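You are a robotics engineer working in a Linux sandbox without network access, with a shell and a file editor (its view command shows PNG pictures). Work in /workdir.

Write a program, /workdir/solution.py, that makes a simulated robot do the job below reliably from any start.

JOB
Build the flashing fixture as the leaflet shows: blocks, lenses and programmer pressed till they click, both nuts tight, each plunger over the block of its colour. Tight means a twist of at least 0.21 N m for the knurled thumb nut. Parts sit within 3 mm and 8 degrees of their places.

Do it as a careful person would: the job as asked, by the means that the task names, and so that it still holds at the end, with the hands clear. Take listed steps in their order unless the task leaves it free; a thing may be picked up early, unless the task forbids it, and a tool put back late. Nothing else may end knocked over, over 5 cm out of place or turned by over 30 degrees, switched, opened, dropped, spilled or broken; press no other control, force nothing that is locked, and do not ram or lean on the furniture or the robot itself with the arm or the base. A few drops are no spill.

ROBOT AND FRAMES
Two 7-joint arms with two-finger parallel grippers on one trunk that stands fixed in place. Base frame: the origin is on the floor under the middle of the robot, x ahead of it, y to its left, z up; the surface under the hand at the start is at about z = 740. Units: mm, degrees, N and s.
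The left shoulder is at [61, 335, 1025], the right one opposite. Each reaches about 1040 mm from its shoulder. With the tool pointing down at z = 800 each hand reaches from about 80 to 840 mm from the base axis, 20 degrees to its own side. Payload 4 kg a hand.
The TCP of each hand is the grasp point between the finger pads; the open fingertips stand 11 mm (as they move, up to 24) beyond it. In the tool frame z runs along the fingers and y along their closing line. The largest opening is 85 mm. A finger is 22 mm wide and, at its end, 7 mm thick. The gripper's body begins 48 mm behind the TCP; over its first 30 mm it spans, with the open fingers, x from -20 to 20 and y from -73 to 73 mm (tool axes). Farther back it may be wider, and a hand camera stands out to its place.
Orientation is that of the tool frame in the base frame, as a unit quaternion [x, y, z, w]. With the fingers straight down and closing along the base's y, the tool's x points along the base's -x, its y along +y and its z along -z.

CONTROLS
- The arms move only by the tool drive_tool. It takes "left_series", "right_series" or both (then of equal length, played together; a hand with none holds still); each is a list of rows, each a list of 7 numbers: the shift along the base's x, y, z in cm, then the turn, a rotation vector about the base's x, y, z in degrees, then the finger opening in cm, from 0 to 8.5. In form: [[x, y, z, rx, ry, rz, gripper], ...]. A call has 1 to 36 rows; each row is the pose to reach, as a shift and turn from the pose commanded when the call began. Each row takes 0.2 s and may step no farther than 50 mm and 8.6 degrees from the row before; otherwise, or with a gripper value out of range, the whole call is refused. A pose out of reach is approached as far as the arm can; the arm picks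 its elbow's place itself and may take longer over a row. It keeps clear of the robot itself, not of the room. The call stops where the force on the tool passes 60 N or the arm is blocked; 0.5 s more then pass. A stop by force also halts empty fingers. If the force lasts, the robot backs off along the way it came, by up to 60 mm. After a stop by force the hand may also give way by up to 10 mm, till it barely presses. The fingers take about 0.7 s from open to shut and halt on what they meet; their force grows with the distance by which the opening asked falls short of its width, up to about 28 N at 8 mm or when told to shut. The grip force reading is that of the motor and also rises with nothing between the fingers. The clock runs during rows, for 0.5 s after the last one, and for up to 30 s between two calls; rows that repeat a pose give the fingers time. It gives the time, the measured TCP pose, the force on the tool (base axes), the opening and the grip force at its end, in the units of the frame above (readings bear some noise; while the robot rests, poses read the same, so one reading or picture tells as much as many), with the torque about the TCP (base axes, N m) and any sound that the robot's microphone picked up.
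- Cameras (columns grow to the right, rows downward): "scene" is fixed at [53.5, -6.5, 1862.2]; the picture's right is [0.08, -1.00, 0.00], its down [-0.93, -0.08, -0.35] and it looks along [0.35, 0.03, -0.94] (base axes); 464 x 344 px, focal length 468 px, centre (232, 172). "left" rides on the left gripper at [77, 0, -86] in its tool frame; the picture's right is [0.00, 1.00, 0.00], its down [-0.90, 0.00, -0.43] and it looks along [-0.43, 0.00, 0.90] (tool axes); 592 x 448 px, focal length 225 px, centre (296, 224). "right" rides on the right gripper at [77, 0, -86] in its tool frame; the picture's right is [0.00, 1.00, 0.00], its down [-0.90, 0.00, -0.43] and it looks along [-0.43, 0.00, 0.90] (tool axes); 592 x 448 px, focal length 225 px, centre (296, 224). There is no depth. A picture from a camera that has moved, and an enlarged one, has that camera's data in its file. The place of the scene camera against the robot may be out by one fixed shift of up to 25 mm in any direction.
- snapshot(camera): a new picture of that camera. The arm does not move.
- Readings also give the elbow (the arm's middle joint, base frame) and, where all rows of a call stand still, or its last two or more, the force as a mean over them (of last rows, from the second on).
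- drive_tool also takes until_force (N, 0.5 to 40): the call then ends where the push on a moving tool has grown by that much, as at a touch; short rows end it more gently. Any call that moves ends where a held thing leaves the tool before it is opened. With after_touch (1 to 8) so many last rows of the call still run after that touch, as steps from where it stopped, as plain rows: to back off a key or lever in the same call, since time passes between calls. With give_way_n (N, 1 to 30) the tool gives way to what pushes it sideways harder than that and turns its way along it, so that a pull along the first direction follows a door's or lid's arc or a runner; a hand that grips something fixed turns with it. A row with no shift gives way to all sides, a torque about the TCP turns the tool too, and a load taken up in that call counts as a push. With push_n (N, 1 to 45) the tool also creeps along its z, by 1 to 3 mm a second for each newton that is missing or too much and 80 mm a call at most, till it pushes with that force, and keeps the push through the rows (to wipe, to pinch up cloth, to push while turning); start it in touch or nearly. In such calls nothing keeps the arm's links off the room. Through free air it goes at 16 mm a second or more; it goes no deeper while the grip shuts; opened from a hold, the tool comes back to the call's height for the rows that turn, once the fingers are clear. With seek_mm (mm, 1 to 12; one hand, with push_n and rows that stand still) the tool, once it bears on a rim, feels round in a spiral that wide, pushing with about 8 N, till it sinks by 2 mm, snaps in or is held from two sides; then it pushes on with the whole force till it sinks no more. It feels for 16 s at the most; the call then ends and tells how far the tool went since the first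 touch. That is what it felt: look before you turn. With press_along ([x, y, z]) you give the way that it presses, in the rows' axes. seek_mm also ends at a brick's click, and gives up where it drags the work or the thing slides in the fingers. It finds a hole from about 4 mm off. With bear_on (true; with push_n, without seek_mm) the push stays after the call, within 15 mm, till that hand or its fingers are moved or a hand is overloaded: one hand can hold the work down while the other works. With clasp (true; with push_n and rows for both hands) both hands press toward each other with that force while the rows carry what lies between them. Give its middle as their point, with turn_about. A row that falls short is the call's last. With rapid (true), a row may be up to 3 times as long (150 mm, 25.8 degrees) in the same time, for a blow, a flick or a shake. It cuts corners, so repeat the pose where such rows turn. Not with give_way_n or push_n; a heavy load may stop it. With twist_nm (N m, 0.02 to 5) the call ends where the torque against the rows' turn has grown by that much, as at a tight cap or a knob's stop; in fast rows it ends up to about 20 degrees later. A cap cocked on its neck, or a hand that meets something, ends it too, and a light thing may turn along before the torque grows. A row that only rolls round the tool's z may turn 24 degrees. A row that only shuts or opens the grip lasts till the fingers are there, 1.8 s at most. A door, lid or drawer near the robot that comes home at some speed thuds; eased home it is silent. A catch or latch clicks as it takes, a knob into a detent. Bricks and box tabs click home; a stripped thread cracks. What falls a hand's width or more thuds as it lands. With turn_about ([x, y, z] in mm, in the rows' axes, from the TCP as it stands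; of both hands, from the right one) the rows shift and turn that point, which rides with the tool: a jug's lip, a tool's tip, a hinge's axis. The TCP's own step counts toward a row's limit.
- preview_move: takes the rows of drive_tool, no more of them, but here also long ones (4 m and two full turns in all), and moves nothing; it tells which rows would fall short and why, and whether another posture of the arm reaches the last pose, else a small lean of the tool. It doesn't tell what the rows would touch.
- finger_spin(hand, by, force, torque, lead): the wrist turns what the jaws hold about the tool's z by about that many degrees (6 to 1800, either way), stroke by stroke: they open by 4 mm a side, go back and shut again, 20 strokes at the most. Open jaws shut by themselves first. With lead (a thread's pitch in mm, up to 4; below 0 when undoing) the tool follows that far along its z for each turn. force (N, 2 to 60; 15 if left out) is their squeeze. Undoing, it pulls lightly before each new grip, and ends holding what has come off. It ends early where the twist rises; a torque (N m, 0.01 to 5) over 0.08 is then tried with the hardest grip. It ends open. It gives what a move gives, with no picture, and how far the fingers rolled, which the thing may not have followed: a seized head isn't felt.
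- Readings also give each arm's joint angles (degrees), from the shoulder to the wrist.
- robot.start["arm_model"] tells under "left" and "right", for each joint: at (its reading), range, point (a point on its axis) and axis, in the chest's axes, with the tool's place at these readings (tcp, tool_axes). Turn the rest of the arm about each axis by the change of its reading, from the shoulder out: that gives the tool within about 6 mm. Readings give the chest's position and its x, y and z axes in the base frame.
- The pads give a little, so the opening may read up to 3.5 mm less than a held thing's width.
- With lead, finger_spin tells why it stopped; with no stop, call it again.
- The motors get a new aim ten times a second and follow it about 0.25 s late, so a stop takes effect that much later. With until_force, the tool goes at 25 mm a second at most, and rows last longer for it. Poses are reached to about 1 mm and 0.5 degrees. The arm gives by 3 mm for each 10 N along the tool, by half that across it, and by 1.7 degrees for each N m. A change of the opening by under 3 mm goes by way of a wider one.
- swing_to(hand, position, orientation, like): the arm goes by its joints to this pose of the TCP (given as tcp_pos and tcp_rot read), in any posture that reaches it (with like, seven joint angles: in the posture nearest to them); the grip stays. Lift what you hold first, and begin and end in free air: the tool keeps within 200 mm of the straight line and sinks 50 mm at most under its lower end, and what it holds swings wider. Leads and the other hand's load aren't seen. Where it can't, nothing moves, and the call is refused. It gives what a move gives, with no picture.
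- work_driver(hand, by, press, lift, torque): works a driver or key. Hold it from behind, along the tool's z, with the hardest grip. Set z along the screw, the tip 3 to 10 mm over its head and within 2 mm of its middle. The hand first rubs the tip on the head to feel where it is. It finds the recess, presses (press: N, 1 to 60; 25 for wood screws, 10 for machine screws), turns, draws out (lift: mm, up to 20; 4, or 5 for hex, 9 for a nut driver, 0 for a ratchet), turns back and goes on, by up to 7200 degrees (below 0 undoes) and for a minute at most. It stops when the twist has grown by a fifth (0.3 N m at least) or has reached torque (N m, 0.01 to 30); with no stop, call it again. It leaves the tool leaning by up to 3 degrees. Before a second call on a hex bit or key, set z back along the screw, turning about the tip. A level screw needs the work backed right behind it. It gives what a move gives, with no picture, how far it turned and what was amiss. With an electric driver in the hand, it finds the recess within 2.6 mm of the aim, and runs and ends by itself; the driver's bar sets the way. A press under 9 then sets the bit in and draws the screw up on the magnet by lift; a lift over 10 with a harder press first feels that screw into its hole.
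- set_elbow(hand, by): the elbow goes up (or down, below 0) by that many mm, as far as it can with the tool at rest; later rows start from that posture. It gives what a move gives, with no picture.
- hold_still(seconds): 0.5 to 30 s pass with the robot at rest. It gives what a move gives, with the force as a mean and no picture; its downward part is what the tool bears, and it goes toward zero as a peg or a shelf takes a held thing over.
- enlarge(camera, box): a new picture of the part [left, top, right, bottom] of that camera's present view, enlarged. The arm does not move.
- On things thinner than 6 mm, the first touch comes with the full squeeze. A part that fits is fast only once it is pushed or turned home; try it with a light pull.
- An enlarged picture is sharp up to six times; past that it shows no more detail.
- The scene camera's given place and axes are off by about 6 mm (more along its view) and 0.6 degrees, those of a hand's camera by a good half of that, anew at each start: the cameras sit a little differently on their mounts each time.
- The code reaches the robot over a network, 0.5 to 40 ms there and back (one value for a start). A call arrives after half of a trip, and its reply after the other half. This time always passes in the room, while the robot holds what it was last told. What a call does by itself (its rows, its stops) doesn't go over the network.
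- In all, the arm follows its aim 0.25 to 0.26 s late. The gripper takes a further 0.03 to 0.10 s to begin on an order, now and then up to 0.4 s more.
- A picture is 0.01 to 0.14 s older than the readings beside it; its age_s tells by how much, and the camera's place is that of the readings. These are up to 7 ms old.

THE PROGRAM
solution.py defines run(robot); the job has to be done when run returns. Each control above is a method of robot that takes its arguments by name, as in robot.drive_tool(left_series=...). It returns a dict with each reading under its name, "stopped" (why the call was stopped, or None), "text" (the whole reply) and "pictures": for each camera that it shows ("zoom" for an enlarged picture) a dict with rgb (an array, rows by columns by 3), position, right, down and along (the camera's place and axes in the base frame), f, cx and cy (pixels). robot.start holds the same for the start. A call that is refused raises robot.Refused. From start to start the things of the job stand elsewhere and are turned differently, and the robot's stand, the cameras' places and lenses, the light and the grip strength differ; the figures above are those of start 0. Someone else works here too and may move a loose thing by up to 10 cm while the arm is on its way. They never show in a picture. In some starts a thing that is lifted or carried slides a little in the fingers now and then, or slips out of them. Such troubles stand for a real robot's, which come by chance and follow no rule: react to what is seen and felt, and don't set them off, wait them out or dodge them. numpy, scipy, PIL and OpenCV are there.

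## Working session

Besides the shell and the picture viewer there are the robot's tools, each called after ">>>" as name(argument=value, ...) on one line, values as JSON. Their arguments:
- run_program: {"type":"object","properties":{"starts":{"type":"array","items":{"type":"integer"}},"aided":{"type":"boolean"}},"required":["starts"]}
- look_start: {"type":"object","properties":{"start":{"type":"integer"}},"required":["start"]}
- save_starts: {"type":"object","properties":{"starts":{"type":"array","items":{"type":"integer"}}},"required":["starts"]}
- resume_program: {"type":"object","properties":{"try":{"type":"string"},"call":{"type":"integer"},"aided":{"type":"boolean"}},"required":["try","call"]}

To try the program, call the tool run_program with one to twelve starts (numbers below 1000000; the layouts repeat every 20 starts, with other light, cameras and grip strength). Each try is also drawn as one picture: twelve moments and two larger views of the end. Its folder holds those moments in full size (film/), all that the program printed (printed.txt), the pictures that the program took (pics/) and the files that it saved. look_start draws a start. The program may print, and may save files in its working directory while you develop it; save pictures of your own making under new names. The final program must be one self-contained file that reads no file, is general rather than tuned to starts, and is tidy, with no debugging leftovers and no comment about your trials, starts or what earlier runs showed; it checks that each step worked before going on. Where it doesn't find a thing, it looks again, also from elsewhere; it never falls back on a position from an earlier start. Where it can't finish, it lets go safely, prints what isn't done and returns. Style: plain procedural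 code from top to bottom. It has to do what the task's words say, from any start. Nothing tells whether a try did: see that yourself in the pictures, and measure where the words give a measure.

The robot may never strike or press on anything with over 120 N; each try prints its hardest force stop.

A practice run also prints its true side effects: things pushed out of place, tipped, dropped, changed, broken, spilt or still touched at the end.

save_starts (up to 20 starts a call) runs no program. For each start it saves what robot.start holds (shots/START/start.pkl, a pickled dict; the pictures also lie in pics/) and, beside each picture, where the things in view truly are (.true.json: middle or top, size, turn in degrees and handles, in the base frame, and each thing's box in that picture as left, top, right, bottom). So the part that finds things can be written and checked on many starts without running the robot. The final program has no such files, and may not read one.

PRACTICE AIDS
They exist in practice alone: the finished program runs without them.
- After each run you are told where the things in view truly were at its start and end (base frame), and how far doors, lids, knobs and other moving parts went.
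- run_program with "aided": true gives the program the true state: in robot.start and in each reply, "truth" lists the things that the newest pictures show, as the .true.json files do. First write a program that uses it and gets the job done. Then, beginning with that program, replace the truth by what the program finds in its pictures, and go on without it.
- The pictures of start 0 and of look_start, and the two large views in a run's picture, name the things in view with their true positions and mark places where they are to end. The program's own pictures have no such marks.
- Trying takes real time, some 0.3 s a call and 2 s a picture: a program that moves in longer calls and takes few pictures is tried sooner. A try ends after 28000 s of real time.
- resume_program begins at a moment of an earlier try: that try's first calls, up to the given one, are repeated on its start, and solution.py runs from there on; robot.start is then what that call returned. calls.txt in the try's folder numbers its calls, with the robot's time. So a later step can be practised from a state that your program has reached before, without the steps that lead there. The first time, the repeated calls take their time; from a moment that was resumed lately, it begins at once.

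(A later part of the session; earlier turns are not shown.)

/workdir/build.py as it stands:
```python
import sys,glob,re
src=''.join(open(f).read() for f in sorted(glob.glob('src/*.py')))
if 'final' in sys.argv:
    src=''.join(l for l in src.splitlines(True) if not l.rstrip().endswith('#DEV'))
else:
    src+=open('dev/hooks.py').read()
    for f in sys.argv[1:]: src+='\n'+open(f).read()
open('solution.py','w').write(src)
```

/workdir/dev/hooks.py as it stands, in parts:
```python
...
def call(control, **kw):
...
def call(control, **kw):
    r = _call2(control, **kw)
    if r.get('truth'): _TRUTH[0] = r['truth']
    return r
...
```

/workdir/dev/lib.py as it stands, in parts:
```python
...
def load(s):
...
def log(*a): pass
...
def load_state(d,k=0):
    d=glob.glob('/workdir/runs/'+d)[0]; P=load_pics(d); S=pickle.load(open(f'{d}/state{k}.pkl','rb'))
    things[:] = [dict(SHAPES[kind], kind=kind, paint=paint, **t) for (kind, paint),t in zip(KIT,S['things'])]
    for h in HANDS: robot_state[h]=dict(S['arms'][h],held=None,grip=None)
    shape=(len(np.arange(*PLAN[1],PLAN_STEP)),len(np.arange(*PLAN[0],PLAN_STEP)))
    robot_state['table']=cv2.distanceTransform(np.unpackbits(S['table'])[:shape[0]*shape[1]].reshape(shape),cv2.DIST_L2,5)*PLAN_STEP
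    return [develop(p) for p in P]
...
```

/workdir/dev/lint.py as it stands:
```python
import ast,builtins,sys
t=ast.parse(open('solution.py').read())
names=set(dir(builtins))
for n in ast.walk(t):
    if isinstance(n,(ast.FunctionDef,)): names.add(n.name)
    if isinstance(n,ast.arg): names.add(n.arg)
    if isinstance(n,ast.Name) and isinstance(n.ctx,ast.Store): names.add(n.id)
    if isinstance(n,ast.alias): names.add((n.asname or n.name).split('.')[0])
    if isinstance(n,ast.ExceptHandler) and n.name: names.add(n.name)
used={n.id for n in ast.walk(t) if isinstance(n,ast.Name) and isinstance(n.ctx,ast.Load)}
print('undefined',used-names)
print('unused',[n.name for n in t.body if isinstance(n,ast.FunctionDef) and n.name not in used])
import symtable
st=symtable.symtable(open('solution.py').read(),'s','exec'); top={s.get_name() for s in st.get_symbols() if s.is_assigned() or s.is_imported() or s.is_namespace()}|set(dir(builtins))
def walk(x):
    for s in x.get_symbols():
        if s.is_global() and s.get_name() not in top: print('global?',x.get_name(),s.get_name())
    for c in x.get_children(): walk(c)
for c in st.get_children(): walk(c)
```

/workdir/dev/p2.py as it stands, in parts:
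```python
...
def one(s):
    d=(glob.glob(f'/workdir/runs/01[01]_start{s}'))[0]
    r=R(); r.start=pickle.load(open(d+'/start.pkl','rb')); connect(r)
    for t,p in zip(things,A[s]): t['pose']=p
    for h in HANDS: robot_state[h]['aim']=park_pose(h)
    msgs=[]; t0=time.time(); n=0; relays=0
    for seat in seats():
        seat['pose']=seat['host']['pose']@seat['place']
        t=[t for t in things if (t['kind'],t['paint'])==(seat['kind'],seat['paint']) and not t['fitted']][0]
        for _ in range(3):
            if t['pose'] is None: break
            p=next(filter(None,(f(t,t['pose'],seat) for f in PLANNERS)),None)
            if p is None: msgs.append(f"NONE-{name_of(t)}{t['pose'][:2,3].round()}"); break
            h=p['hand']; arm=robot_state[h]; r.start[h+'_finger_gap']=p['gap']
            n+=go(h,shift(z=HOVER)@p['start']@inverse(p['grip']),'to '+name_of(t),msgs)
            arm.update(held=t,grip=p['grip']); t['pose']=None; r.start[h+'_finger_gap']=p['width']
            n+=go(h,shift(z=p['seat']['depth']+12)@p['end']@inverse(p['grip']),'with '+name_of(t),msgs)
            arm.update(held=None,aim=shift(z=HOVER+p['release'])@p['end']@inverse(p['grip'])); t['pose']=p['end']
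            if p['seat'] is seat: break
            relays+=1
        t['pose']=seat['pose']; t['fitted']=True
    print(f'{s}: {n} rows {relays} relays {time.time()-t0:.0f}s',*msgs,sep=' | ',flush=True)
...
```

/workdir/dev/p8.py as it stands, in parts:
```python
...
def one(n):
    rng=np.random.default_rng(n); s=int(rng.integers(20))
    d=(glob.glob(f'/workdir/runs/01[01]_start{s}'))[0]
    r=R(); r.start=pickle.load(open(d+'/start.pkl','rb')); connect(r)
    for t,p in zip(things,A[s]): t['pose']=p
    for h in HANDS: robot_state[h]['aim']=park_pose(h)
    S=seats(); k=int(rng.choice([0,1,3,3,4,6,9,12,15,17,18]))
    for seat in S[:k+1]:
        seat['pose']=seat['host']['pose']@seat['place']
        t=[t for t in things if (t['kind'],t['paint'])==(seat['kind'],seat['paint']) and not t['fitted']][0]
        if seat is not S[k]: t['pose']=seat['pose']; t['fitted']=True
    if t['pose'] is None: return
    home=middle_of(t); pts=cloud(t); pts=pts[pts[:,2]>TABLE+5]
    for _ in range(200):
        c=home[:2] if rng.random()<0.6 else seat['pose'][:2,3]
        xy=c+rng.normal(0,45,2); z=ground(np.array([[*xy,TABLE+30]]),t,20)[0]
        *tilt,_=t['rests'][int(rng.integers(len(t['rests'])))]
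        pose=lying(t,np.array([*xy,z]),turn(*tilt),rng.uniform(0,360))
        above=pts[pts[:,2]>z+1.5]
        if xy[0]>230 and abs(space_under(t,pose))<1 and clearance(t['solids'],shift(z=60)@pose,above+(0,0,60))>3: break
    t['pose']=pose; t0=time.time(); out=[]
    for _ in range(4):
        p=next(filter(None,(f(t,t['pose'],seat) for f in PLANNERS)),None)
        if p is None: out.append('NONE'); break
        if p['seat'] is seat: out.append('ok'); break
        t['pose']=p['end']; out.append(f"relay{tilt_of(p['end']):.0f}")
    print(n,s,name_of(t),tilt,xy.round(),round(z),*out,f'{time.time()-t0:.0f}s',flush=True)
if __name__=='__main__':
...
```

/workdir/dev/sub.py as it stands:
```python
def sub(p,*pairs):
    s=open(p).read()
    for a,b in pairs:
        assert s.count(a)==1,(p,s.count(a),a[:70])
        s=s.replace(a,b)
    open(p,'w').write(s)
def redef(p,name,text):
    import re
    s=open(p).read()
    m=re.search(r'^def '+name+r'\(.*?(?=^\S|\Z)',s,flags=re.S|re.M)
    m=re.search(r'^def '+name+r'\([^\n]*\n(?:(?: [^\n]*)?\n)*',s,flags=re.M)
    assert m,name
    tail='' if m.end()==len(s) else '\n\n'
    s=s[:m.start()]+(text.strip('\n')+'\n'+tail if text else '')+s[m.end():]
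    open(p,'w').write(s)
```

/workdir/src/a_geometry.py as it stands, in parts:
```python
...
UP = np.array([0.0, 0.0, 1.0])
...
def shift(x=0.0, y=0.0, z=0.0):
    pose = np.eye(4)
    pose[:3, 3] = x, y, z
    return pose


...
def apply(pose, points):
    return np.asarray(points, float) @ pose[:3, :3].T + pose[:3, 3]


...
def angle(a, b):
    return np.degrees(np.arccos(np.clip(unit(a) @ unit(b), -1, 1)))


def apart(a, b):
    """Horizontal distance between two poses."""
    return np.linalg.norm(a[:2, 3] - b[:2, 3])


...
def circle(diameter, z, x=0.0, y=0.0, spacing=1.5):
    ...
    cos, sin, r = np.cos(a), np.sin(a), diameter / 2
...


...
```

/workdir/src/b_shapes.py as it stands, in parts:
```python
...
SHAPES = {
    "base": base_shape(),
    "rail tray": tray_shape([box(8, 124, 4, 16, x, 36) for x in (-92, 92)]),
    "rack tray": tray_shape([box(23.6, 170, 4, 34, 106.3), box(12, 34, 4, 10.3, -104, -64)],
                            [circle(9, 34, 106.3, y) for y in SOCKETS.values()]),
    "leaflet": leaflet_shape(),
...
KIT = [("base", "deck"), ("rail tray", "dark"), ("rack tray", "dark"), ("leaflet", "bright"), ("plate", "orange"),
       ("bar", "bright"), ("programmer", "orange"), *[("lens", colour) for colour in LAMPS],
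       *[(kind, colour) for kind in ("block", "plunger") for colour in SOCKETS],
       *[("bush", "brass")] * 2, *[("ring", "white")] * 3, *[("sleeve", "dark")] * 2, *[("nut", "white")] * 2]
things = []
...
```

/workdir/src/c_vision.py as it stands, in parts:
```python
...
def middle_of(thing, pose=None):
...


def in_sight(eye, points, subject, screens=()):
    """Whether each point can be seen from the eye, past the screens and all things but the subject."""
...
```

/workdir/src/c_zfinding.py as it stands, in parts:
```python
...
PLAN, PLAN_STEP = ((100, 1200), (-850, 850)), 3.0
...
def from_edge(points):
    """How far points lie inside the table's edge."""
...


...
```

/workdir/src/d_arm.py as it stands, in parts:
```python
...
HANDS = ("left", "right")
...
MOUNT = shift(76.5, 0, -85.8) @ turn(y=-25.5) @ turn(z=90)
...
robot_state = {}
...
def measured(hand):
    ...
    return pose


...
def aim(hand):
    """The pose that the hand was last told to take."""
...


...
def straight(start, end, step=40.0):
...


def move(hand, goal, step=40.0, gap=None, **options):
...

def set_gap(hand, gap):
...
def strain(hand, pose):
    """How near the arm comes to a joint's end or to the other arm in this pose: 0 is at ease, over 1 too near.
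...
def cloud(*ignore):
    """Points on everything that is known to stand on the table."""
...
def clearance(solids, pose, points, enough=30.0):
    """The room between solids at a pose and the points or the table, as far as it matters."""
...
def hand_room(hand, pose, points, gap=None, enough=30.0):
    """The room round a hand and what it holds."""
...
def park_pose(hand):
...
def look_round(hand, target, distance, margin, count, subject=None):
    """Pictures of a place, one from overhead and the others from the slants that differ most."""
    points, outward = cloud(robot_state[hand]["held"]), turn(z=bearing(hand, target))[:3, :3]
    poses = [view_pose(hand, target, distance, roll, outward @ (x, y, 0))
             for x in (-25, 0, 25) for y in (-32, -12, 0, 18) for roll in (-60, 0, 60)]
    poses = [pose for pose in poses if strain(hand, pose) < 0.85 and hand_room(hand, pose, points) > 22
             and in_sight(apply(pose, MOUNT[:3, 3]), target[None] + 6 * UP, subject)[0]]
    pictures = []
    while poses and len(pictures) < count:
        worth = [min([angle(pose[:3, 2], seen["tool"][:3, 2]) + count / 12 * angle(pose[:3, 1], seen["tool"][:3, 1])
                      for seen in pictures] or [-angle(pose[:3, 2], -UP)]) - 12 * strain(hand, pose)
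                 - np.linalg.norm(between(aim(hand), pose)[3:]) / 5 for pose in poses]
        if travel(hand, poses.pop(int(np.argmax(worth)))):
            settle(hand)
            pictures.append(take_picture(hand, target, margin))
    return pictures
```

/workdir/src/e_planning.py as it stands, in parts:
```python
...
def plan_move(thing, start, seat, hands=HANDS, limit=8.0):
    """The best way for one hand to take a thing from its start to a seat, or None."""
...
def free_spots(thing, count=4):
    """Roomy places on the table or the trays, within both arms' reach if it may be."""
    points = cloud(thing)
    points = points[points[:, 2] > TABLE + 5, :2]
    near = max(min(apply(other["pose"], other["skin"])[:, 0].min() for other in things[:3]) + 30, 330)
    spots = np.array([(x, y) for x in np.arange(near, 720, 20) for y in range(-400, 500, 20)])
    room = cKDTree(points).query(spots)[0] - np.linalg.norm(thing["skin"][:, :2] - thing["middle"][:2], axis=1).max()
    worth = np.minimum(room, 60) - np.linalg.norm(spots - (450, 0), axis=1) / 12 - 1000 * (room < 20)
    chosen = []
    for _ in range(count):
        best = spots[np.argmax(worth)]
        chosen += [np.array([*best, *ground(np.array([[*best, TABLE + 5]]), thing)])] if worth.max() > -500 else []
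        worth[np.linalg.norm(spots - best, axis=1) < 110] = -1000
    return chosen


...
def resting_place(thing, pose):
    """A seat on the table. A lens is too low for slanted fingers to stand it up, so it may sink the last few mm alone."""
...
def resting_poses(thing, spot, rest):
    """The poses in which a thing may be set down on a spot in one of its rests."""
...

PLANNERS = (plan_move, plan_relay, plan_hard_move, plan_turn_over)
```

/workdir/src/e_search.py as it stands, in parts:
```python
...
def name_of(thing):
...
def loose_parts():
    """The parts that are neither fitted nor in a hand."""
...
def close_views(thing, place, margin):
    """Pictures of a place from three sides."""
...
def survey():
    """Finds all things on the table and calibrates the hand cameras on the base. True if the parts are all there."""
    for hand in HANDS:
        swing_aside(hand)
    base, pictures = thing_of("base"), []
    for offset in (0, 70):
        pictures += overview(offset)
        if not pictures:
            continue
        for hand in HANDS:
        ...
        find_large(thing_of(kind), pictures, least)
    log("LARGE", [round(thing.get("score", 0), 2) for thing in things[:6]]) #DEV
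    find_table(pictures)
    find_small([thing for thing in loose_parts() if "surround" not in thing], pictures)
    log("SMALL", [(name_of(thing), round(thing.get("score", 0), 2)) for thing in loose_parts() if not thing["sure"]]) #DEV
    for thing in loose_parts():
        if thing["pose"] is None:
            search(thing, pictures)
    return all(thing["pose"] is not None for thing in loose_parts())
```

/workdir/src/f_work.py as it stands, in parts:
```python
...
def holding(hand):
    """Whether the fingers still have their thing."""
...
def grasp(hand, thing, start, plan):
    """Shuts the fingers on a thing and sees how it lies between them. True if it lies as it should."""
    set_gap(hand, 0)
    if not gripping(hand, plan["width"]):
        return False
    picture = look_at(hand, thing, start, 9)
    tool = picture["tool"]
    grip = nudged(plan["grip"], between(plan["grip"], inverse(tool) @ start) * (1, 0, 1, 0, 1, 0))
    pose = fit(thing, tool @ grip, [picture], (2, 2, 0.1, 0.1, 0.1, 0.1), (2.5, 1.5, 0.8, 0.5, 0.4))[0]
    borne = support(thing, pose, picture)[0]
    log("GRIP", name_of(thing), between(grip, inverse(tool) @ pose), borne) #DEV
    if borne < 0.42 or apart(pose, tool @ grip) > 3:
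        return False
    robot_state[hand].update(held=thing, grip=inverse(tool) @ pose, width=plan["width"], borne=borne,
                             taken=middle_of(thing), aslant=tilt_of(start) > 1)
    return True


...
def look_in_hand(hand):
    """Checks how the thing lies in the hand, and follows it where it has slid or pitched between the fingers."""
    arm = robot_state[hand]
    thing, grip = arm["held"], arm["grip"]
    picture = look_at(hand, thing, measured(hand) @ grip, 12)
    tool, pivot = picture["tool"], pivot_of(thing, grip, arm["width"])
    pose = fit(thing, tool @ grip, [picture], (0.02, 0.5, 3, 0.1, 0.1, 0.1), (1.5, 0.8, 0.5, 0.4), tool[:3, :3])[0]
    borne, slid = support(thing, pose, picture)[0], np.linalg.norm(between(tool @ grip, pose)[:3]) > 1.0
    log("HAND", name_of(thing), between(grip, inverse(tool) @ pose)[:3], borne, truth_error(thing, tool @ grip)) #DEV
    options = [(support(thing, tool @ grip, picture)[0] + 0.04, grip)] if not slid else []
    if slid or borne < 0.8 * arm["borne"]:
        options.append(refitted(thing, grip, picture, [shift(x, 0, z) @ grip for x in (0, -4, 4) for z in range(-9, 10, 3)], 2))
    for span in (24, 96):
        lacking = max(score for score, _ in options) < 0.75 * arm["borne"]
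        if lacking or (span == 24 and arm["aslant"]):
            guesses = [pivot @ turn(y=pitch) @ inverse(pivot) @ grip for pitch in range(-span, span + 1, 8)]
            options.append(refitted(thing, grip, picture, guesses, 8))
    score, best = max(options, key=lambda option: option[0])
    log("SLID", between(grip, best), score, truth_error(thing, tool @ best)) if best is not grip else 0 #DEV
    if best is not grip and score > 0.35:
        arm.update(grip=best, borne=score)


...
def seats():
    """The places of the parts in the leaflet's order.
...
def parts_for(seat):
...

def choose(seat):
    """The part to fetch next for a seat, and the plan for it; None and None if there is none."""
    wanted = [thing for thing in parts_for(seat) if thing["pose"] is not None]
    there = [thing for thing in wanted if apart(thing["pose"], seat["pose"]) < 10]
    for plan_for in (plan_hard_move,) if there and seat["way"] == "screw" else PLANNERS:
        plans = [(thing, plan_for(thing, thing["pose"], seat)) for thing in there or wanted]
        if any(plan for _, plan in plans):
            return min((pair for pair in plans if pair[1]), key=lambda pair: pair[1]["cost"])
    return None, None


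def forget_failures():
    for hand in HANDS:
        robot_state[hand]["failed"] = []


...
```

```bash
cd /workdir && export OMP_NUM_THREADS=1 OPENBLAS_NUM_THREADS=1 && grep -h "^  !" runs/02*/log.txt | cut -c1-200 | head -5; cat > /tmp/ed.py <<'E'
exec(open('dev/sub.py').read())
sub('src/d_arm.py',
('''    poses = [pose for pose in poses if strain(hand, pose) < 0.85 and hand_room(hand, pose, points) > 22
             and in_sight(apply(pose, MOUNT[:3, 3]), target[None] + 6 * UP, subject)[0]]
''','''    poses = [pose for pose in poses if strain(hand, pose) < 0.85 and hand_room(hand, pose, points) > 22
             and in_sight(apply(pose, MOUNT[:3, 3]), target + circle(18, 6)[:, :3], subject).mean() > 0.55]
'''))
sub('src/e_planning.py',
('''    near = max(min(apply(other["pose"], other["skin"])[:, 0].min() for other in things[:3]) + 30, 330)
    spots = np.array([(x, y) for x in np.arange(near, 720, 20) for y in range(-400, 500, 20)])
''','''    spots = np.array([(x, y) for x in range(340, 720, 20) for y in range(-400, 500, 20)], float)
    spots = spots[from_edge(spots[None])[0] > 70]
'''))
sub('src/f_work.py',('for z in range(-9, 10, 3)], 2))','for z in range(-9, 16, 3)], 2))'))
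sub('src/e_search.py',
('''"""Finds all things on the table and calibrates the hand cameras on the base. True if the parts are all there."""''',
 '''"""Finds the things on the table and calibrates the hand cameras on the base. False if there is no base."""'''),
('''    return all(thing["pose"] is not None for thing in loose_parts())''','''    return True'''))
E
python3 /tmp/ed.py
cat > /tmp/t.py <<'E'
exec(open('/workdir/dev/lib.py').read())
for d in sorted(glob.glob('/workdir/runs/02[01]*')):
    S=pickle.load(open(d+'/state0.pkl','rb'))
    things[:] = [dict(SHAPES[kind], kind=kind, paint=paint, **t) for (kind, paint),t in zip(KIT,S['things'])]
    shape=(len(np.arange(*PLAN[1],PLAN_STEP)),len(np.arange(*PLAN[0],PLAN_STEP)))
    robot_state['table']=cv2.distanceTransform(np.unpackbits(S['table'])[:shape[0]*shape[1]].reshape(shape),cv2.DIST_L2,5)*PLAN_STEP
    xs=np.arange(100,1200,5.); e=from_edge(np.stack([xs,0*xs],-1)[None])[0]
    print(d[-12:], xs[e>0][[0,-1]], round(min(apply(o['pose'],o['skin'])[:,0].min() for o in things[:3])), [tuple(int(v) for v in s) for s in free_spots(things[-1])])
E
python3 /tmp/t.py
```

```text
020_start119 [ 195. 1025.] 251 [(560, 120, 740), (560, -20, 740), (640, -280, 740), (640, 320, 740)]
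020_start132 [ 195. 1025.] 251 [(420, -140, 743), (560, 80, 740), (640, -300, 740), (640, 400, 740)]
020_start134 [ 245. 1055.] 302 [(460, -40, 740), (460, -300, 744), (700, -180, 740), (600, -60, 740)]
020_start135 [ 295. 1040.] 350 [(420, -100, 743), (540, -160, 743), (620, -320, 740), (480, -380, 740)]
020_start136 [ 295. 1050.] 352 [(520, -80, 743), (560, -360, 740), (380, -400, 740), (660, 180, 740)]
020_start137 [ 245. 1050.] 300 [(480, -220, 744), (680, -200, 740), (380, 80, 740), (620, 80, 740)]
020_start138 [ 245. 1055.] 283 [(360, 40, 740), (440, -280, 744), (620, 60, 740), (680, 320, 740)]
020_start141 [ 245. 1055.] 292 [(420, -140, 744), (380, 20, 740), (360, -380, 740), (680, -320, 740)]
020_start145 [ 245. 1055.] 301 [(340, 120, 740), (440, -160, 743), (360, 240, 740), (440, -360, 740)]
020_start149 [ 245. 1040.] 302 [(460, -80, 743), (340, 280, 740), (600, -320, 740), (400, -360, 740)]
021_start201 [ 245. 1050.] 292 [(420, -140, 744), (420, -360, 740), (680, -320, 740), (600, 180, 740)]
021_start203 [ 245. 1115.] 301 [(640, -20, 740), (380, -240, 744), (700, -120, 740), (700, 120, 740)]
021_start205 [ 245. 1055.] 301 [(340, 120, 740), (440, -160, 743), (360, 240, 740), (440, -360, 740)]
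021_start207 [ 395. 1055.] 451 [(540, -180, 743), (520, 180, 740), (480, 20, 740), (600, -400, 740)]
021_start209 [ 245. 1050.] 303 [(480, -80, 743), (340, 280, 740), (600, -320, 740), (400, -360, 740)]
021_start210 [ 245. 1055.] 285 [(480, -160, 743), (700, -60, 740), (380, -360, 740), (560, -400, 740)]
021_start212 [ 195. 1025.] 251 [(420, -140, 743), (560, 80, 740), (640, -300, 740), (640, 400, 740)]
021_start214 [ 245. 1055.] 303 [(460, -40, 740), (460, -300, 744), (700, -180, 740), (600, -60, 740)]
021_start217 [ 245. 1040.] 301 [(480, -240, 744), (700, -200, 740), (380, 80, 740), (620, 80, 740)]
021_start219 [ 195. 1025.] 250 [(560, 120, 740), (560, -20, 740), (640, -280, 740), (640, 320, 740)]
```

```bash
cd /workdir && export OMP_NUM_THREADS=1 OPENBLAS_NUM_THREADS=1 && cat > /tmp/ed.py <<'E'
exec(open('dev/sub.py').read())
T='''    front=min(apply(o['pose'],o['skin'])[:,0].min() for o in things[:3])-55
    robot_state['table']=np.float32(np.tile(np.maximum(np.arange(*PLAN[0],PLAN_STEP)-front,0),(567,1)))
'''
for f in ('dev/p8.py','dev/p2.py'):
    sub(f,("    for h in HANDS: robot_state[h]['aim']=park_pose(h)\n","    for h in HANDS: robot_state[h]['aim']=park_pose(h)\n"+T))
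sub('dev/p8.py',("*tilt,_=t['rests'][int(rng.integers(len(t['rests'])))]","*tilt,_=t['rests'][int(rng.choice(dict(block=[0,0,1],lens=[0,0,1],programmer=[0,2,2],bush=[0,1],sleeve=[0,1],ring=[0],nut=[0],plunger=[0,1])[t['kind']]))]"),
("xy[0]>230 and","xy[0]>front+25 and"),
("print(n,s,name_of(t),tilt","near=sorted((round(clearance(t['solids'],shift(z=60)@pose,apply(o['pose'],o['skin'])[apply(o['pose'],o['skin'])[:,2]>z+1.5]+(0,0,60))),name_of(o)) for o in things if o is not t and o['pose'] is not None)[:2]\n    print(n,s,near,name_of(t),tilt"))
E
python3 /tmp/ed.py; timeout 560 python3 dev/p8.py $(seq 100 200) > /tmp/p8.txt; grep -c " ok" /tmp/p8.txt; grep -v " ok" /tmp/p8.txt
```

```text
100
```

```bash
cd /workdir && export OMP_NUM_THREADS=1 OPENBLAS_NUM_THREADS=1 && cat > /tmp/ed.py <<'E'
exec(open('dev/sub.py').read())
sub('src/e_planning.py',
('''PLANNERS = (''','''def plan_aside(thing):
    """A move that takes a thing to a free spot, out of another's way; or None."""
    plans = (plan_move(thing, thing["pose"], resting_place(thing, pose), limit=14)
             for spot in free_spots(thing) for pose in resting_poses(thing, spot, thing["rests"][0]))
    return next(filter(None, plans), None)


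PLANNERS = ('''))
redef('src/f_work.py','choose','''def choose(seat):
    """The part to move next for a seat's sake, and the plan for it; None and None if there is none."""
    wanted = [thing for thing in parts_for(seat) if thing["pose"] is not None]
    there = [thing for thing in wanted if apart(thing["pose"], seat["pose"]) < 10]
    for plan_for in (plan_hard_move,) if there and seat["way"] == "screw" else PLANNERS:
        plans = [(thing, plan_for(thing, thing["pose"], seat)) for thing in there or wanted]
        if any(plan for _, plan in plans):
            return min((pair for pair in plans if pair[1]), key=lambda pair: pair[1]["cost"])
    for other in loose_parts():
        if other["pose"] is not None and any(0 < apart(other["pose"], thing["pose"]) < 55 for thing in wanted):
            plan = plan_aside(other)
            if plan:
                return other, plan
    return None, None
''')
E
python3 /tmp/ed.py
cat > dev/drop.py <<'E'

import random as _random
LIMIT = 6600
_DROPS = {}
_ODDS = dict(block=.12, lens=.2, programmer=.4, bush=.4, plate=.6, ring=.15, sleeve=.4, bar=.3, nut=.4, plunger=.25)
_R = []
def _mode(thing):
    if not _DROPS:
        r = _random.Random(int(abs(robot_state['robot'].start['left_tcp_pos'][0]) * 10 + abs(robot_state['robot'].start['right_tcp_pos'][1]) * 1000)); _R.append(r)
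        for i, t in enumerate(things):
            _DROPS[i] = r.choice('ABC' if 'surround' in t else 'ABCDD') if r.random() < _ODDS.get(t['kind'], 0) else None
        log('DROPS', [(name_of(things[i]), m) for i, m in _DROPS.items() if m and i > 3])
    return next(i for i, t in enumerate(things) if t is thing)
def _drop(hand, mode):
    arm = robot_state[hand]
    if not arm['held']: return
    i = _mode(arm['held'])
    if _DROPS[i] == mode:
        _DROPS[i] = None
        if mode == 'D':
            for _ in range(30):
                goal = shift(_R[0].gauss(0, 25), _R[0].gauss(0, 25), 0) @ aim(hand)
                if all(hand_room(hand, p, cloud(arm['held'])) > 4 for p in straight(aim(hand), goal, 5)): move(hand, goal); break
        log('INJECT', name_of(arm['held']), mode, (measured(hand) @ arm['grip'])[:3, 3])
        set_gap(hand, arm['width'] + 9); call('hold_still', seconds=1); set_gap(hand, 0)
_lift = lift
def lift(hand):
    if not _lift(hand): return False
    _drop(hand, 'A'); return holding(hand)
_travel = travel
def travel(hand, goal, gap=None):
    r = _travel(hand, goal, gap)
    if __import__('sys')._getframe(1).f_code.co_name == 'feed_in': _drop(hand, 'B'); _drop(hand, 'D')
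    return r
_lower = lower
def lower(hand, *a):
    r = _lower(hand, *a)
    if __import__('sys')._getframe(1).f_code.co_name == 'feed_in': _drop(hand, 'C')
    return r
E
python3 build.py dev/drop.py; python3 dev/lint.py; cat > /tmp/t.py <<'E'
exec(open('/workdir/dev/lib.py').read())
for run,k in (('021_start219',7),('021_start201',13),('021_start201',15-3),('021_start209',15)):
    P=load_state(run,k); s=seats()[k]; s['pose']=s['host']['pose']@s['place']; t=parts_for(s)[0]; t['pose']=None
    def travel(h,g,gap=None): robot_state[h]['aim']=g; print(h,round(angle(g[:3,2],-UP)),end='; '); return True
    settle=lambda h:0; take_picture=lambda h,*a: dict(tool=aim(h))
    reading=lambda h,n: np.array(40.)
    print(name_of(t),len(close_views(t, middle_of(t, s["pose"]) + s["depth"] / 2 * UP, 30 + s["depth"] / 2)))
t=things[-1]; P=load_state('021_start209',3); print(plan_aside(things[-1])['cost'], plan_aside(things[-9])['cost'])
E
python3 /tmp/t.py
```

```text
undefined set()
unused ['run', 'probe']
left 0; left 28; left 28; bush 3
left 0; left 41; left 25; sleeve 3
left 0; left 31; left 31; sleeve 3
left 0; left 31; left 31; nut 3
1.2117544220442904 0.8472395792997279
```

>>> run_program(starts=[300,302,304,306,308,311,313,315,316,318], aided=true)

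```text
start 300: the program ran to its end; ended at 1460 s after 840 calls; force stops 0; side effects: none; picture: runs/022_start300/film.png
truly, at the start (base frame, mm): blue fixture base middle [440.0, 30.0, 798.0], turned -90.0 degrees; brown nest plate middle [405.0, 387.0, 760.0], turned 0.0 degrees; silver bridge bar middle [405.0, 317.0, 761.0], turned 0.0 degrees; short brass bush middle [380.0, 494.0, 748.0], turned 174.0 degrees; long black sleeve middle [227.0, 119.0, 760.0], turned 140.0 degrees; short brass bush middle [292.0, 112.0, 748.0], turned 152.0 degrees; long black sleeve middle [289.0, 66.0, 760.0], turned 140.0 degrees; white nest ring middle [297.0, -97.0, 748.0], turned -105.0 degrees; red plunger middle [349.0, -319.0, 752.0], turned 75.0 degrees; white nest ring middle [562.0, -113.0, 748.0], turned 82.0 degrees; yellow plunger middle [537.0, -46.0, 748.0], turned 24.0 degrees; white nest ring middle [592.0, -360.0, 748.0], turned -139.0 degrees; blue plunger middle [260.0, -315.0, 756.0], turned 42.0 degrees; knurled thumb nut middle [232.0, -380.0, 747.0], turned -69.0 degrees; knurled thumb nut middle [270.0, -456.0, 747.0], turned -136.0 degrees; red probe block middle [344.0, -207.0, 756.0], turned 68.0 degrees
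truly, at the end (base frame, mm): blue fixture base middle [440.0, 30.0, 798.0], turned -90.0 degrees; brown nest plate middle [440.0, 30.0, 784.0], turned -90.0 degrees; silver bridge bar middle [440.0, 31.0, 833.0], turned -90.0 degrees; short brass bush middle [440.0, -85.0, 772.0], turned 84.0 degrees; long black sleeve middle [440.0, 145.0, 808.0], turned 131.0 degrees; short brass bush middle [440.0, 145.0, 772.0], turned 154.0 degrees; long black sleeve middle [440.0, -85.0, 808.0], turned 115.0 degrees; white nest ring middle [439.0, 30.0, 789.0], turned -62.0 degrees; red plunger middle [439.0, 93.0, 826.0], turned -142.0 degrees; white nest ring middle [440.0, -32.0, 789.0], turned 67.0 degrees; yellow plunger middle [439.0, 31.0, 826.0], turned 43.0 degrees; white nest ring middle [440.0, 92.0, 789.0], turned -92.0 degrees; blue plunger middle [440.0, -31.0, 826.0], turned -163.0 degrees; knurled thumb nut middle [440.0, -85.0, 845.0], turned -53.0 degrees; knurled thumb nut middle [440.0, 145.0, 845.0], turned -79.0 degrees; red probe block middle [440.0, 92.0, 777.0], turned 0.0 degrees
The fixture is built.

start 302: the program ran to its end; ended at 1332 s after 756 calls; force stops 0; side effects: none; picture: runs/022_start302/film.png
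truly, at the start (base frame, mm): blue fixture base middle [440.0, -20.0, 798.0], turned -90.0 degrees; brown nest plate middle [409.0, 362.0, 760.0], turned -8.0 degrees; silver bridge bar middle [399.0, 293.0, 761.0], turned -8.0 degrees; short brass bush middle [321.0, 61.0, 748.0], turned 133.0 degrees; long black sleeve middle [551.0, -33.0, 760.0], turned 83.0 degrees; long black sleeve middle [567.0, 148.0, 760.0], turned 80.0 degrees; white nest ring middle [592.0, -286.0, 748.0], turned 139.0 degrees; red plunger middle [295.0, -51.0, 748.0], turned -151.0 degrees; white nest ring middle [470.0, -331.0, 752.0], turned 117.0 degrees; yellow plunger middle [228.0, -216.0, 748.0], turned -159.0 degrees; white nest ring middle [323.0, -226.0, 752.0], turned 76.0 degrees; blue plunger middle [584.0, -212.0, 748.0], turned -9.0 degrees; knurled thumb nut middle [299.0, -522.0, 747.0], turned 24.0 degrees; knurled thumb nut middle [616.0, -398.0, 747.0], turned -121.0 degrees; red probe block middle [298.0, -290.0, 756.0], turned -17.0 degrees; yellow probe block middle [498.0, -473.0, 752.0], turned 176.0 degrees
truly, at the end (base frame, mm): blue fixture base middle [440.0, -20.0, 798.0], turned -90.0 degrees; brown nest plate middle [440.0, -19.0, 784.0], turned -90.0 degrees; silver bridge bar middle [440.0, -20.0, 833.0], turned -90.0 degrees; short brass bush middle [440.0, 95.0, 772.0], turned -24.0 degrees; long black sleeve middle [440.0, 95.0, 808.0], turned 98.0 degrees; short brass bush middle [440.0, -135.0, 772.0], turned -3.0 degrees; long black sleeve middle [440.0, -135.0, 808.0], turned 50.0 degrees; white nest ring middle [440.0, -81.0, 789.0], turned -161.0 degrees; red plunger middle [440.0, 42.0, 826.0], turned -164.0 degrees; white nest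 ring middle [441.0, 42.0, 789.0], turned 168.0 degrees; yellow plunger middle [441.0, -20.0, 826.0], turned 75.0 degrees; white nest ring middle [440.0, -19.0, 789.0], turned 98.0 degrees; blue plunger middle [440.0, -82.0, 826.0], turned 43.0 degrees; knurled thumb nut middle [440.0, -135.0, 845.0], turned 67.0 degrees; knurled thumb nut middle [440.0, 95.0, 845.0], turned -72.0 degrees; red probe block middle [440.0, 42.0, 777.0], turned 0.0 degrees
The fixture is built.

start 304: the program ran to its end; ended at 472 s after 193 calls; force stops 0; side effects: none; picture: runs/022_start304/film.png
truly, at the start (base frame, mm): blue fixture base middle [462.0, 206.0, 798.0], turned 35.0 degrees; brown nest plate middle [501.0, 534.0, 760.0], turned 0.0 degrees; silver bridge bar middle [501.0, 464.0, 761.0], turned 0.0 degrees; short brass bush middle [401.0, 400.0, 752.0], turned -90.0 degrees; long black sleeve middle [680.0, 253.0, 760.0], turned -35.0 degrees; short brass bush middle [419.0, 367.0, 752.0], turned 90.0 degrees; long black sleeve middle [501.0, 662.0, 760.0], turned 86.0 degrees; white nest ring middle [667.0, 83.0, 748.0], turned -8.0 degrees; red plunger middle [340.0, -188.0, 754.0], turned -76.0 degrees; white nest ring middle [457.0, -178.0, 752.0], turned 63.0 degrees; yellow plunger middle [395.0, 46.0, 748.0], turned -59.0 degrees; white nest ring middle [779.0, -71.0, 748.0], turned -81.0 degrees; blue plunger middle [588.0, -223.0, 755.0], turned 115.0 degrees; knurled thumb nut middle [538.0, -111.0, 751.0], turned 165.0 degrees; knurled thumb nut middle [406.0, -264.0, 747.0], turned 167.0 degrees; red probe block middle [391.0, -119.0, 756.0], turned -45.0 degrees
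truly, at the end (base frame, mm): blue fixture base middle [462.0, 206.0, 798.0], turned 35.0 degrees; brown nest plate middle [501.0, 534.0, 760.0], turned 0.0 degrees; silver bridge bar middle [501.0, 464.0, 761.0], turned 0.0 degrees; short brass bush middle [401.0, 400.0, 752.0], turned -90.0 degrees; long black sleeve middle [680.0, 253.0, 760.0], turned -35.0 degrees; short brass bush middle [419.0, 367.0, 752.0], turned 90.0 degrees; long black sleeve middle [501.0, 662.0, 760.0], turned 86.0 degrees; white nest ring middle [667.0, 83.0, 748.0], turned -8.0 degrees; red plunger middle [340.0, -188.0, 754.0], turned -76.0 degrees; white nest ring middle [457.0, -178.0, 752.0], turned 63.0 degrees; yellow plunger middle [395.0, 46.0, 748.0], turned -59.0 degrees; white nest ring middle [779.0, -71.0, 748.0], turned -81.0 degrees; blue plunger middle [588.0, -223.0, 755.0], turned 115.0 degrees; knurled thumb nut middle [538.0, -111.0, 751.0], turned 165.0 degrees; knurled thumb nut middle [406.0, -264.0, 747.0], turned 167.0 degrees; red probe block middle [411.0, 171.0, 777.0], turned -55.0 degrees
Not done: programmer, red lens, green lens, bush, bush, plate, ring, ring, ring, sleeve, sleeve, bar, nut, nut, red plunger, yellow plunger, blue plunger

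start 306: the program ran to its end; ended at 1236 s after 681 calls; force stops 0; side effects: none; picture: runs/022_start306/film.png
truly, at the start (base frame, mm): blue fixture base middle [540.0, 180.0, 798.0], turned -90.0 degrees; brown nest plate middle [504.0, 544.0, 760.0], turned -2.0 degrees; silver bridge bar middle [502.0, 474.0, 761.0], turned -2.0 degrees; short brass bush middle [372.0, 424.0, 752.0], turned 45.0 degrees; long black sleeve middle [392.0, 260.0, 760.0], turned -55.0 degrees; short brass bush middle [668.0, 319.0, 748.0], turned -49.0 degrees; long black sleeve middle [697.0, 396.0, 760.0], turned 1.0 degrees; white nest ring middle [675.0, 46.0, 748.0], turned 171.0 degrees; red plunger middle [480.0, -4.0, 756.0], turned 50.0 degrees; white nest ring middle [532.0, -95.0, 752.0], turned 61.0 degrees; yellow plunger middle [418.0, -196.0, 752.0], turned 116.0 degrees; white nest ring middle [465.0, -256.0, 750.0], turned -105.0 degrees; blue plunger middle [557.0, -292.0, 748.0], turned 98.0 degrees; knurled thumb nut middle [723.0, -264.0, 747.0], turned 164.0 degrees; knurled thumb nut middle [776.0, -136.0, 747.0], turned -23.0 degrees; red probe block middle [426.0, 84.0, 752.0], turned 6.0 degrees
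truly, at the end (base frame, mm): blue fixture base middle [540.0, 180.0, 798.0], turned -90.0 degrees; brown nest plate middle [540.0, 180.0, 821.0], turned -90.0 degrees; silver bridge bar middle [502.0, 474.0, 761.0], turned -2.0 degrees; short brass bush middle [540.0, 65.0, 772.0], turned 10.0 degrees; long black sleeve middle [392.0, 260.0, 760.0], turned -55.0 degrees; short brass bush middle [540.0, 295.0, 772.0], turned -51.0 degrees; long black sleeve middle [697.0, 396.0, 760.0], turned 1.0 degrees; white nest ring middle [675.0, 46.0, 748.0], turned 171.0 degrees; red plunger middle [480.0, -4.0, 756.0], turned 50.0 degrees; white nest ring middle [532.0, -95.0, 752.0], turned 61.0 degrees; yellow plunger middle [418.0, -196.0, 752.0], turned 116.0 degrees; white nest ring middle [465.0, -256.0, 750.0], turned -105.0 degrees; blue plunger middle [557.0, -292.0, 748.0], turned 98.0 degrees; knurled thumb nut middle [723.0, -264.0, 747.0], turned 164.0 degrees; knurled thumb nut middle [776.0, -136.0, 747.0], turned -23.0 degrees; red probe block middle [540.0, 242.0, 777.0], turned -90.0 degrees
Not done: plate, ring, ring, ring, sleeve, sleeve, bar, nut, nut, red plunger, yellow plunger, blue plunger

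start 308: the program ran to its end; ended at 1273 s after 701 calls; force stops 0; side effects: none; picture: runs/022_start308/film.png
truly, at the start (base frame, mm): blue fixture base middle [490.0, 130.0, 798.0], turned -90.0 degrees; brown nest plate middle [457.0, 477.0, 760.0], turned 0.0 degrees; silver bridge bar middle [457.0, 407.0, 761.0], turned 0.0 degrees; short brass bush middle [343.0, 173.0, 748.0], turned 24.0 degrees; long black sleeve middle [606.0, 140.0, 760.0], turned 133.0 degrees; short brass bush middle [271.0, 414.0, 748.0], turned -95.0 degrees; long black sleeve middle [624.0, 355.0, 760.0], turned 104.0 degrees; white nest ring middle [289.0, 60.0, 748.0], turned 164.0 degrees; red plunger middle [471.0, -246.0, 752.0], turned -1.0 degrees; white nest ring middle [495.0, -354.0, 748.0], turned 149.0 degrees; yellow plunger middle [267.0, -192.0, 749.0], turned 39.0 degrees; white nest ring middle [383.0, 53.0, 748.0], turned -11.0 degrees; blue plunger middle [440.0, -68.0, 752.0], turned 90.0 degrees; knurled thumb nut middle [411.0, -227.0, 751.0], turned 82.0 degrees; knurled thumb nut middle [646.0, -219.0, 747.0], turned 77.0 degrees; red probe block middle [382.0, -154.0, 756.0], turned 21.0 degrees
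truly, at the end (base frame, mm): blue fixture base middle [490.0, 131.0, 798.0], turned -90.0 degrees; brown nest plate middle [490.0, 131.0, 784.0], turned -90.0 degrees; silver bridge bar middle [490.0, 131.0, 833.0], turned -90.0 degrees; short brass bush middle [491.0, 246.0, 772.0], turned 37.0 degrees; long black sleeve middle [490.0, 246.0, 808.0], turned 145.0 degrees; short brass bush middle [490.0, 15.0, 772.0], turned -154.0 degrees; long black sleeve middle [489.0, 16.0, 808.0], turned 64.0 degrees; white nest ring middle [489.0, 70.0, 789.0], turned 147.0 degrees; red plunger middle [489.0, 194.0, 826.0], turned 124.0 degrees; white nest ring middle [489.0, 132.0, 789.0], turned -165.0 degrees; yellow plunger middle [489.0, 131.0, 826.0], turned 90.0 degrees; white nest ring middle [490.0, 194.0, 789.0], turned -16.0 degrees; blue plunger middle [489.0, 69.0, 826.0], turned 163.0 degrees; knurled thumb nut middle [490.0, 246.0, 845.0], turned 114.0 degrees; knurled thumb nut middle [490.0, 16.0, 845.0], turned 77.0 degrees; red probe block middle [490.0, 193.0, 777.0], turned 0.0 degrees
The fixture is built.

start 311: the program ran to its end; ended at 490 s after 210 calls; force stops 0; side effects: none; picture: runs/022_start311/film.png
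truly, at the start (base frame, mm): blue fixture base middle [488.0, 159.0, 798.0], turned 176.0 degrees; brown nest plate middle [505.0, 487.0, 760.0], turned 0.0 degrees; silver bridge bar middle [505.0, 417.0, 761.0], turned 0.0 degrees; short brass bush middle [602.0, 258.0, 748.0], turned 105.0 degrees; long black sleeve middle [701.0, 354.0, 760.0], turned 131.0 degrees; short brass bush middle [327.0, 268.0, 748.0], turned -142.0 degrees; long black sleeve middle [519.0, 366.0, 764.0], turned -57.0 degrees; white nest ring middle [351.0, 35.0, 748.0], turned 176.0 degrees; red plunger middle [528.0, 13.0, 748.0], turned 106.0 degrees; white nest ring middle [466.0, -68.0, 752.0], turned 137.0 degrees; yellow plunger middle [457.0, 16.0, 748.0], turned 151.0 degrees; white nest ring middle [531.0, -387.0, 748.0], turned -109.0 degrees; blue plunger middle [471.0, -275.0, 756.0], turned -171.0 degrees; knurled thumb nut middle [637.0, 23.0, 747.0], turned 68.0 degrees; knurled thumb nut middle [572.0, -84.0, 751.0], turned 64.0 degrees; red probe block middle [570.0, -251.0, 756.0], turned -47.0 degrees
truly, at the end (base frame, mm): blue fixture base middle [488.0, 159.0, 798.0], turned 176.0 degrees; brown nest plate middle [505.0, 487.0, 760.0], turned 0.0 degrees; silver bridge bar middle [505.0, 417.0, 761.0], turned 0.0 degrees; short brass bush middle [602.0, 258.0, 748.0], turned 105.0 degrees; long black sleeve middle [701.0, 354.0, 760.0], turned 131.0 degrees; short brass bush middle [327.0, 268.0, 748.0], turned -142.0 degrees; long black sleeve middle [519.0, 366.0, 764.0], turned -57.0 degrees; white nest ring middle [351.0, 35.0, 748.0], turned 176.0 degrees; red plunger middle [528.0, 13.0, 748.0], turned 106.0 degrees; white nest ring middle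 [466.0, -68.0, 752.0], turned 137.0 degrees; yellow plunger middle [457.0, 16.0, 748.0], turned 151.0 degrees; white nest ring middle [531.0, -387.0, 748.0], turned -109.0 degrees; blue plunger middle [471.0, -275.0, 756.0], turned -171.0 degrees; knurled thumb nut middle [637.0, 23.0, 747.0], turned 68.0 degrees; knurled thumb nut middle [572.0, -84.0, 751.0], turned 64.0 degrees; red probe block middle [550.0, 155.0, 777.0], turned -94.0 degrees
Not done: programmer, red lens, green lens, bush, bush, plate, ring, ring, ring, sleeve, sleeve, bar, nut, nut, red plunger, yellow plunger, blue plunger

start 313: the program ran to its end; ended at 1400 s after 699 calls; force stops 0; side effects: none; picture: runs/022_start313/film.png
truly, at the start (base frame, mm): blue fixture base middle [440.0, 80.0, 798.0], turned -90.0 degrees; brown nest plate middle [424.0, 432.0, 760.0], turned -1.0 degrees; silver bridge bar middle [423.0, 362.0, 761.0], turned -1.0 degrees; short brass bush middle [329.0, 146.0, 748.0], turned 25.0 degrees; long black sleeve middle [274.0, 187.0, 760.0], turned 168.0 degrees; short brass bush middle [457.0, 299.0, 752.0], turned 27.0 degrees; long black sleeve middle [552.0, 284.0, 764.0], turned 20.0 degrees; white nest ring middle [441.0, -142.0, 752.0], turned -59.0 degrees; red plunger middle [703.0, -178.0, 748.0], turned 121.0 degrees; white nest ring middle [572.0, -10.0, 748.0], turned -47.0 degrees; yellow plunger middle [345.0, 50.0, 748.0], turned 171.0 degrees; white nest ring middle [362.0, -127.0, 752.0], turned -55.0 degrees; blue plunger middle [485.0, -328.0, 756.0], turned -155.0 degrees; knurled thumb nut middle [274.0, -255.0, 751.0], turned 127.0 degrees; knurled thumb nut middle [304.0, -45.0, 747.0], turned -151.0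 degrees; red probe block middle [453.0, -248.0, 756.0], turned -147.0 degrees
truly, at the end (base frame, mm): blue fixture base middle [440.0, 80.0, 798.0], turned -90.0 degrees; brown nest plate middle [441.0, 80.0, 784.0], turned -90.0 degrees; silver bridge bar middle [423.0, 362.0, 761.0], turned -1.0 degrees; short brass bush middle [440.0, -35.0, 772.0], turned -26.0 degrees; long black sleeve middle [274.0, 187.0, 760.0], turned 168.0 degrees; short brass bush middle [440.0, 195.0, 772.0], turned 7.0 degrees; long black sleeve middle [552.0, 284.0, 764.0], turned 20.0 degrees; white nest ring middle [441.0, 79.0, 789.0], turned -41.0 degrees; red plunger middle [703.0, -178.0, 748.0], turned 121.0 degrees; white nest ring middle [386.0, 138.0, 772.0], turned -51.0 degrees; yellow plunger middle [345.0, 50.0, 748.0], turned 171.0 degrees; white nest ring middle [440.0, 142.0, 789.0], turned -42.0 degrees; blue plunger middle [486.0, -327.0, 756.0], turned -158.0 degrees; knurled thumb nut middle [274.0, -255.0, 751.0], turned 127.0 degrees; knurled thumb nut middle [304.0, -45.0, 747.0], turned -151.0 degrees; red probe block middle [440.0, 142.0, 777.0], turned -90.0 degrees
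Not done: ring, sleeve, sleeve, bar, nut, nut, red plunger, yellow plunger, blue plunger

start 315: the program ran to its end; ended at 747 s after 427 calls; force stops 0; side effects: fx programmer is still touched; picture: runs/022_start315/film.png
truly, at the start (base frame, mm): blue fixture base middle [540.0, 180.0, 798.0], turned -90.0 degrees; brown nest plate middle [506.0, 524.0, 760.0], turned 0.0 degrees; silver bridge bar middle [506.0, 454.0, 761.0], turned 0.0 degrees; short brass bush middle [397.0, 284.0, 748.0], turned -179.0 degrees; long black sleeve middle [641.0, 281.0, 760.0], turned -94.0 degrees; short brass bush middle [658.0, 162.0, 748.0], turned -67.0 degrees; long black sleeve middle [469.0, 631.0, 760.0], turned -30.0 degrees; white nest ring middle [414.0, -21.0, 752.0], turned 82.0 degrees; red plunger middle [367.0, -166.0, 752.0], turned 161.0 degrees; white nest ring middle [658.0, 79.0, 748.0], turned -172.0 degrees; yellow plunger middle [398.0, 53.0, 748.0], turned 160.0 degrees; white nest ring middle [514.0, -75.0, 752.0], turned -56.0 degrees; blue plunger middle [700.0, -267.0, 748.0], turned -118.0 degrees; knurled thumb nut middle [416.0, 194.0, 747.0], turned 179.0 degrees; knurled thumb nut middle [427.0, -87.0, 751.0], turned -99.0 degrees; red probe block middle [468.0, -198.0, 756.0], turned -12.0 degrees
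truly, at the end (base frame, mm): blue fixture base middle [540.0, 180.0, 798.0], turned -90.0 degrees; brown nest plate middle [506.0, 524.0, 760.0], turned 0.0 degrees; silver bridge bar middle [506.0, 454.0, 761.0], turned 0.0 degrees; short brass bush middle [397.0, 284.0, 748.0], turned -179.0 degrees; long black sleeve middle [641.0, 281.0, 760.0], turned -94.0 degrees; short brass bush middle [658.0, 162.0, 748.0], turned -67.0 degrees; long black sleeve middle [469.0, 631.0, 760.0], turned -30.0 degrees; white nest ring middle [414.0, -21.0, 752.0], turned 82.0 degrees; red plunger middle [367.0, -166.0, 752.0], turned 161.0 degrees; white nest ring middle [658.0, 79.0, 748.0], turned -172.0 degrees; yellow plunger middle [398.0, 53.0, 748.0], turned 160.0 degrees; white nest ring middle [514.0, -75.0, 752.0], turned -56.0 degrees; blue plunger middle [700.0, -267.0, 748.0], turned -118.0 degrees; knurled thumb nut middle [416.0, 194.0, 747.0], turned 179.0 degrees; knurled thumb nut middle [427.0, -87.0, 751.0], turned -99.0 degrees; red probe block middle [540.0, 242.0, 777.0], turned -90.0 degrees
Not done: programmer, red lens, green lens, bush, bush, plate, ring, ring, ring, sleeve, sleeve, bar, nut, nut, red plunger, yellow plunger, blue plunger

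start 316: the program ran to its end; ended at 1340 s after 773 calls; force stops 0; side effects: none; picture: runs/022_start316/film.png
truly, at the start (base frame, mm): blue fixture base middle [540.0, 180.0, 798.0], turned -90.0 degrees; brown nest plate middle [517.0, 559.0, 760.0], turned 1.0 degrees; silver bridge bar middle [519.0, 489.0, 761.0], turned 1.0 degrees; short brass bush middle [660.0, 421.0, 752.0], turned 85.0 degrees; long black sleeve middle [380.0, 281.0, 760.0], turned -78.0 degrees; short brass bush middle [674.0, 253.0, 748.0], turned 148.0 degrees; long black sleeve middle [507.0, 430.0, 764.0], turned -31.0 degrees; white nest ring middle [647.0, 79.0, 748.0], turned -175.0 degrees; red plunger middle [567.0, -244.0, 754.0], turned 45.0 degrees; white nest ring middle [352.0, 56.0, 748.0], turned -135.0 degrees; yellow plunger middle [655.0, -127.0, 758.0], turned 102.0 degrees; white nest ring middle [440.0, -312.0, 748.0], turned 166.0 degrees; blue plunger middle [676.0, -278.0, 748.0], turned 70.0 degrees; knurled thumb nut middle [516.0, -279.0, 747.0], turned 95.0 degrees; knurled thumb nut middle [348.0, 205.0, 747.0], turned 13.0 degrees; red probe block middle [397.0, 177.0, 752.0], turned -157.0 degrees
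truly, at the end (base frame, mm): blue fixture base middle [539.0, 180.0, 798.0], turned -90.0 degrees; brown nest plate middle [539.0, 181.0, 784.0], turned -90.0 degrees; silver bridge bar middle [539.0, 180.0, 833.0], turned -90.0 degrees; short brass bush middle [538.0, 295.0, 772.0], turned 46.0 degrees; long black sleeve middle [539.0, 65.0, 808.0], turned -100.0 degrees; short brass bush middle [540.0, 65.0, 772.0], turned -137.0 degrees; long black sleeve middle [538.0, 295.0, 808.0], turned -44.0 degrees; white nest ring middle [539.0, 181.0, 789.0], turned 169.0 degrees; red plunger middle [540.0, 242.0, 826.0], turned -166.0 degrees; white nest ring middle [538.0, 243.0, 789.0], turned -137.0 degrees; yellow plunger middle [540.0, 180.0, 826.0], turned -172.0 degrees; white nest ring middle [539.0, 118.0, 789.0], turned -153.0 degrees; blue plunger middle [540.0, 118.0, 826.0], turned 92.0 degrees; knurled thumb nut middle [540.0, 65.0, 845.0], turned 101.0 degrees; knurled thumb nut middle [539.0, 295.0, 845.0], turned 31.0 degrees; red probe block middle [539.0, 242.0, 777.0], turned -180.0 degrees
The fixture is built.

start 318: the program ran to its end; ended at 2091 s after 1117 calls; force stops 0; side effects: none; picture: runs/022_start318/film.png
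truly, at the start (base frame, mm): blue fixture base middle [490.0, -20.0, 798.0], turned -90.0 degrees; brown nest plate middle [440.0, 354.0, 760.0], turned 3.0 degrees; silver bridge bar middle [443.0, 284.0, 761.0], turned 3.0 degrees; short brass bush middle [291.0, 112.0, 748.0], turned 54.0 degrees; long black sleeve middle [286.0, -6.0, 760.0], turned 117.0 degrees; short brass bush middle [633.0, -17.0, 748.0], turned -154.0 degrees; long black sleeve middle [576.0, -92.0, 760.0], turned -72.0 degrees; white nest ring middle [373.0, -56.0, 748.0], turned 136.0 degrees; red plunger middle [617.0, -314.0, 754.0], turned 36.0 degrees; white nest ring middle [289.0, -152.0, 748.0], turned -90.0 degrees; yellow plunger middle [539.0, -418.0, 756.0], turned -162.0 degrees; white nest ring middle [476.0, -394.0, 752.0], turned -57.0 degrees; blue plunger middle [311.0, -362.0, 756.0], turned 48.0 degrees; knurled thumb nut middle [279.0, -245.0, 747.0], turned 19.0 degrees; knurled thumb nut middle [584.0, -146.0, 747.0], turned 113.0 degrees; red probe block middle [359.0, -214.0, 756.0], turned -102.0 degrees
truly, at the end (base frame, mm): blue fixture base middle [490.0, -20.0, 798.0], turned -90.0 degrees; brown nest plate middle [490.0, -20.0, 784.0], turned -90.0 degrees; silver bridge bar middle [490.0, -20.0, 833.0], turned -90.0 degrees; short brass bush middle [490.0, 95.0, 772.0], turned 22.0 degrees; long black sleeve middle [490.0, 95.0, 808.0], turned 140.0 degrees; short brass bush middle [489.0, -135.0, 772.0], turned -14.0 degrees; long black sleeve middle [490.0, -135.0, 808.0], turned -87.0 degrees; white nest ring middle [490.0, -19.0, 789.0], turned 147.0 degrees; red plunger middle [491.0, 42.0, 826.0], turned 58.0 degrees; white nest ring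 middle [490.0, -82.0, 789.0], turned -105.0 degrees; yellow plunger middle [490.0, -20.0, 826.0], turned 98.0 degrees; white nest ring middle [490.0, 42.0, 789.0], turned 6.0 degrees; blue plunger middle [491.0, -83.0, 826.0], turned -113.0 degrees; knurled thumb nut middle [490.0, 95.0, 845.0], turned -18.0 degrees; knurled thumb nut middle [490.0, -135.0, 845.0], turned 69.0 degrees; red probe block middle [490.0, 42.0, 777.0], turned -90.0 degrees
The fixture is built.
```

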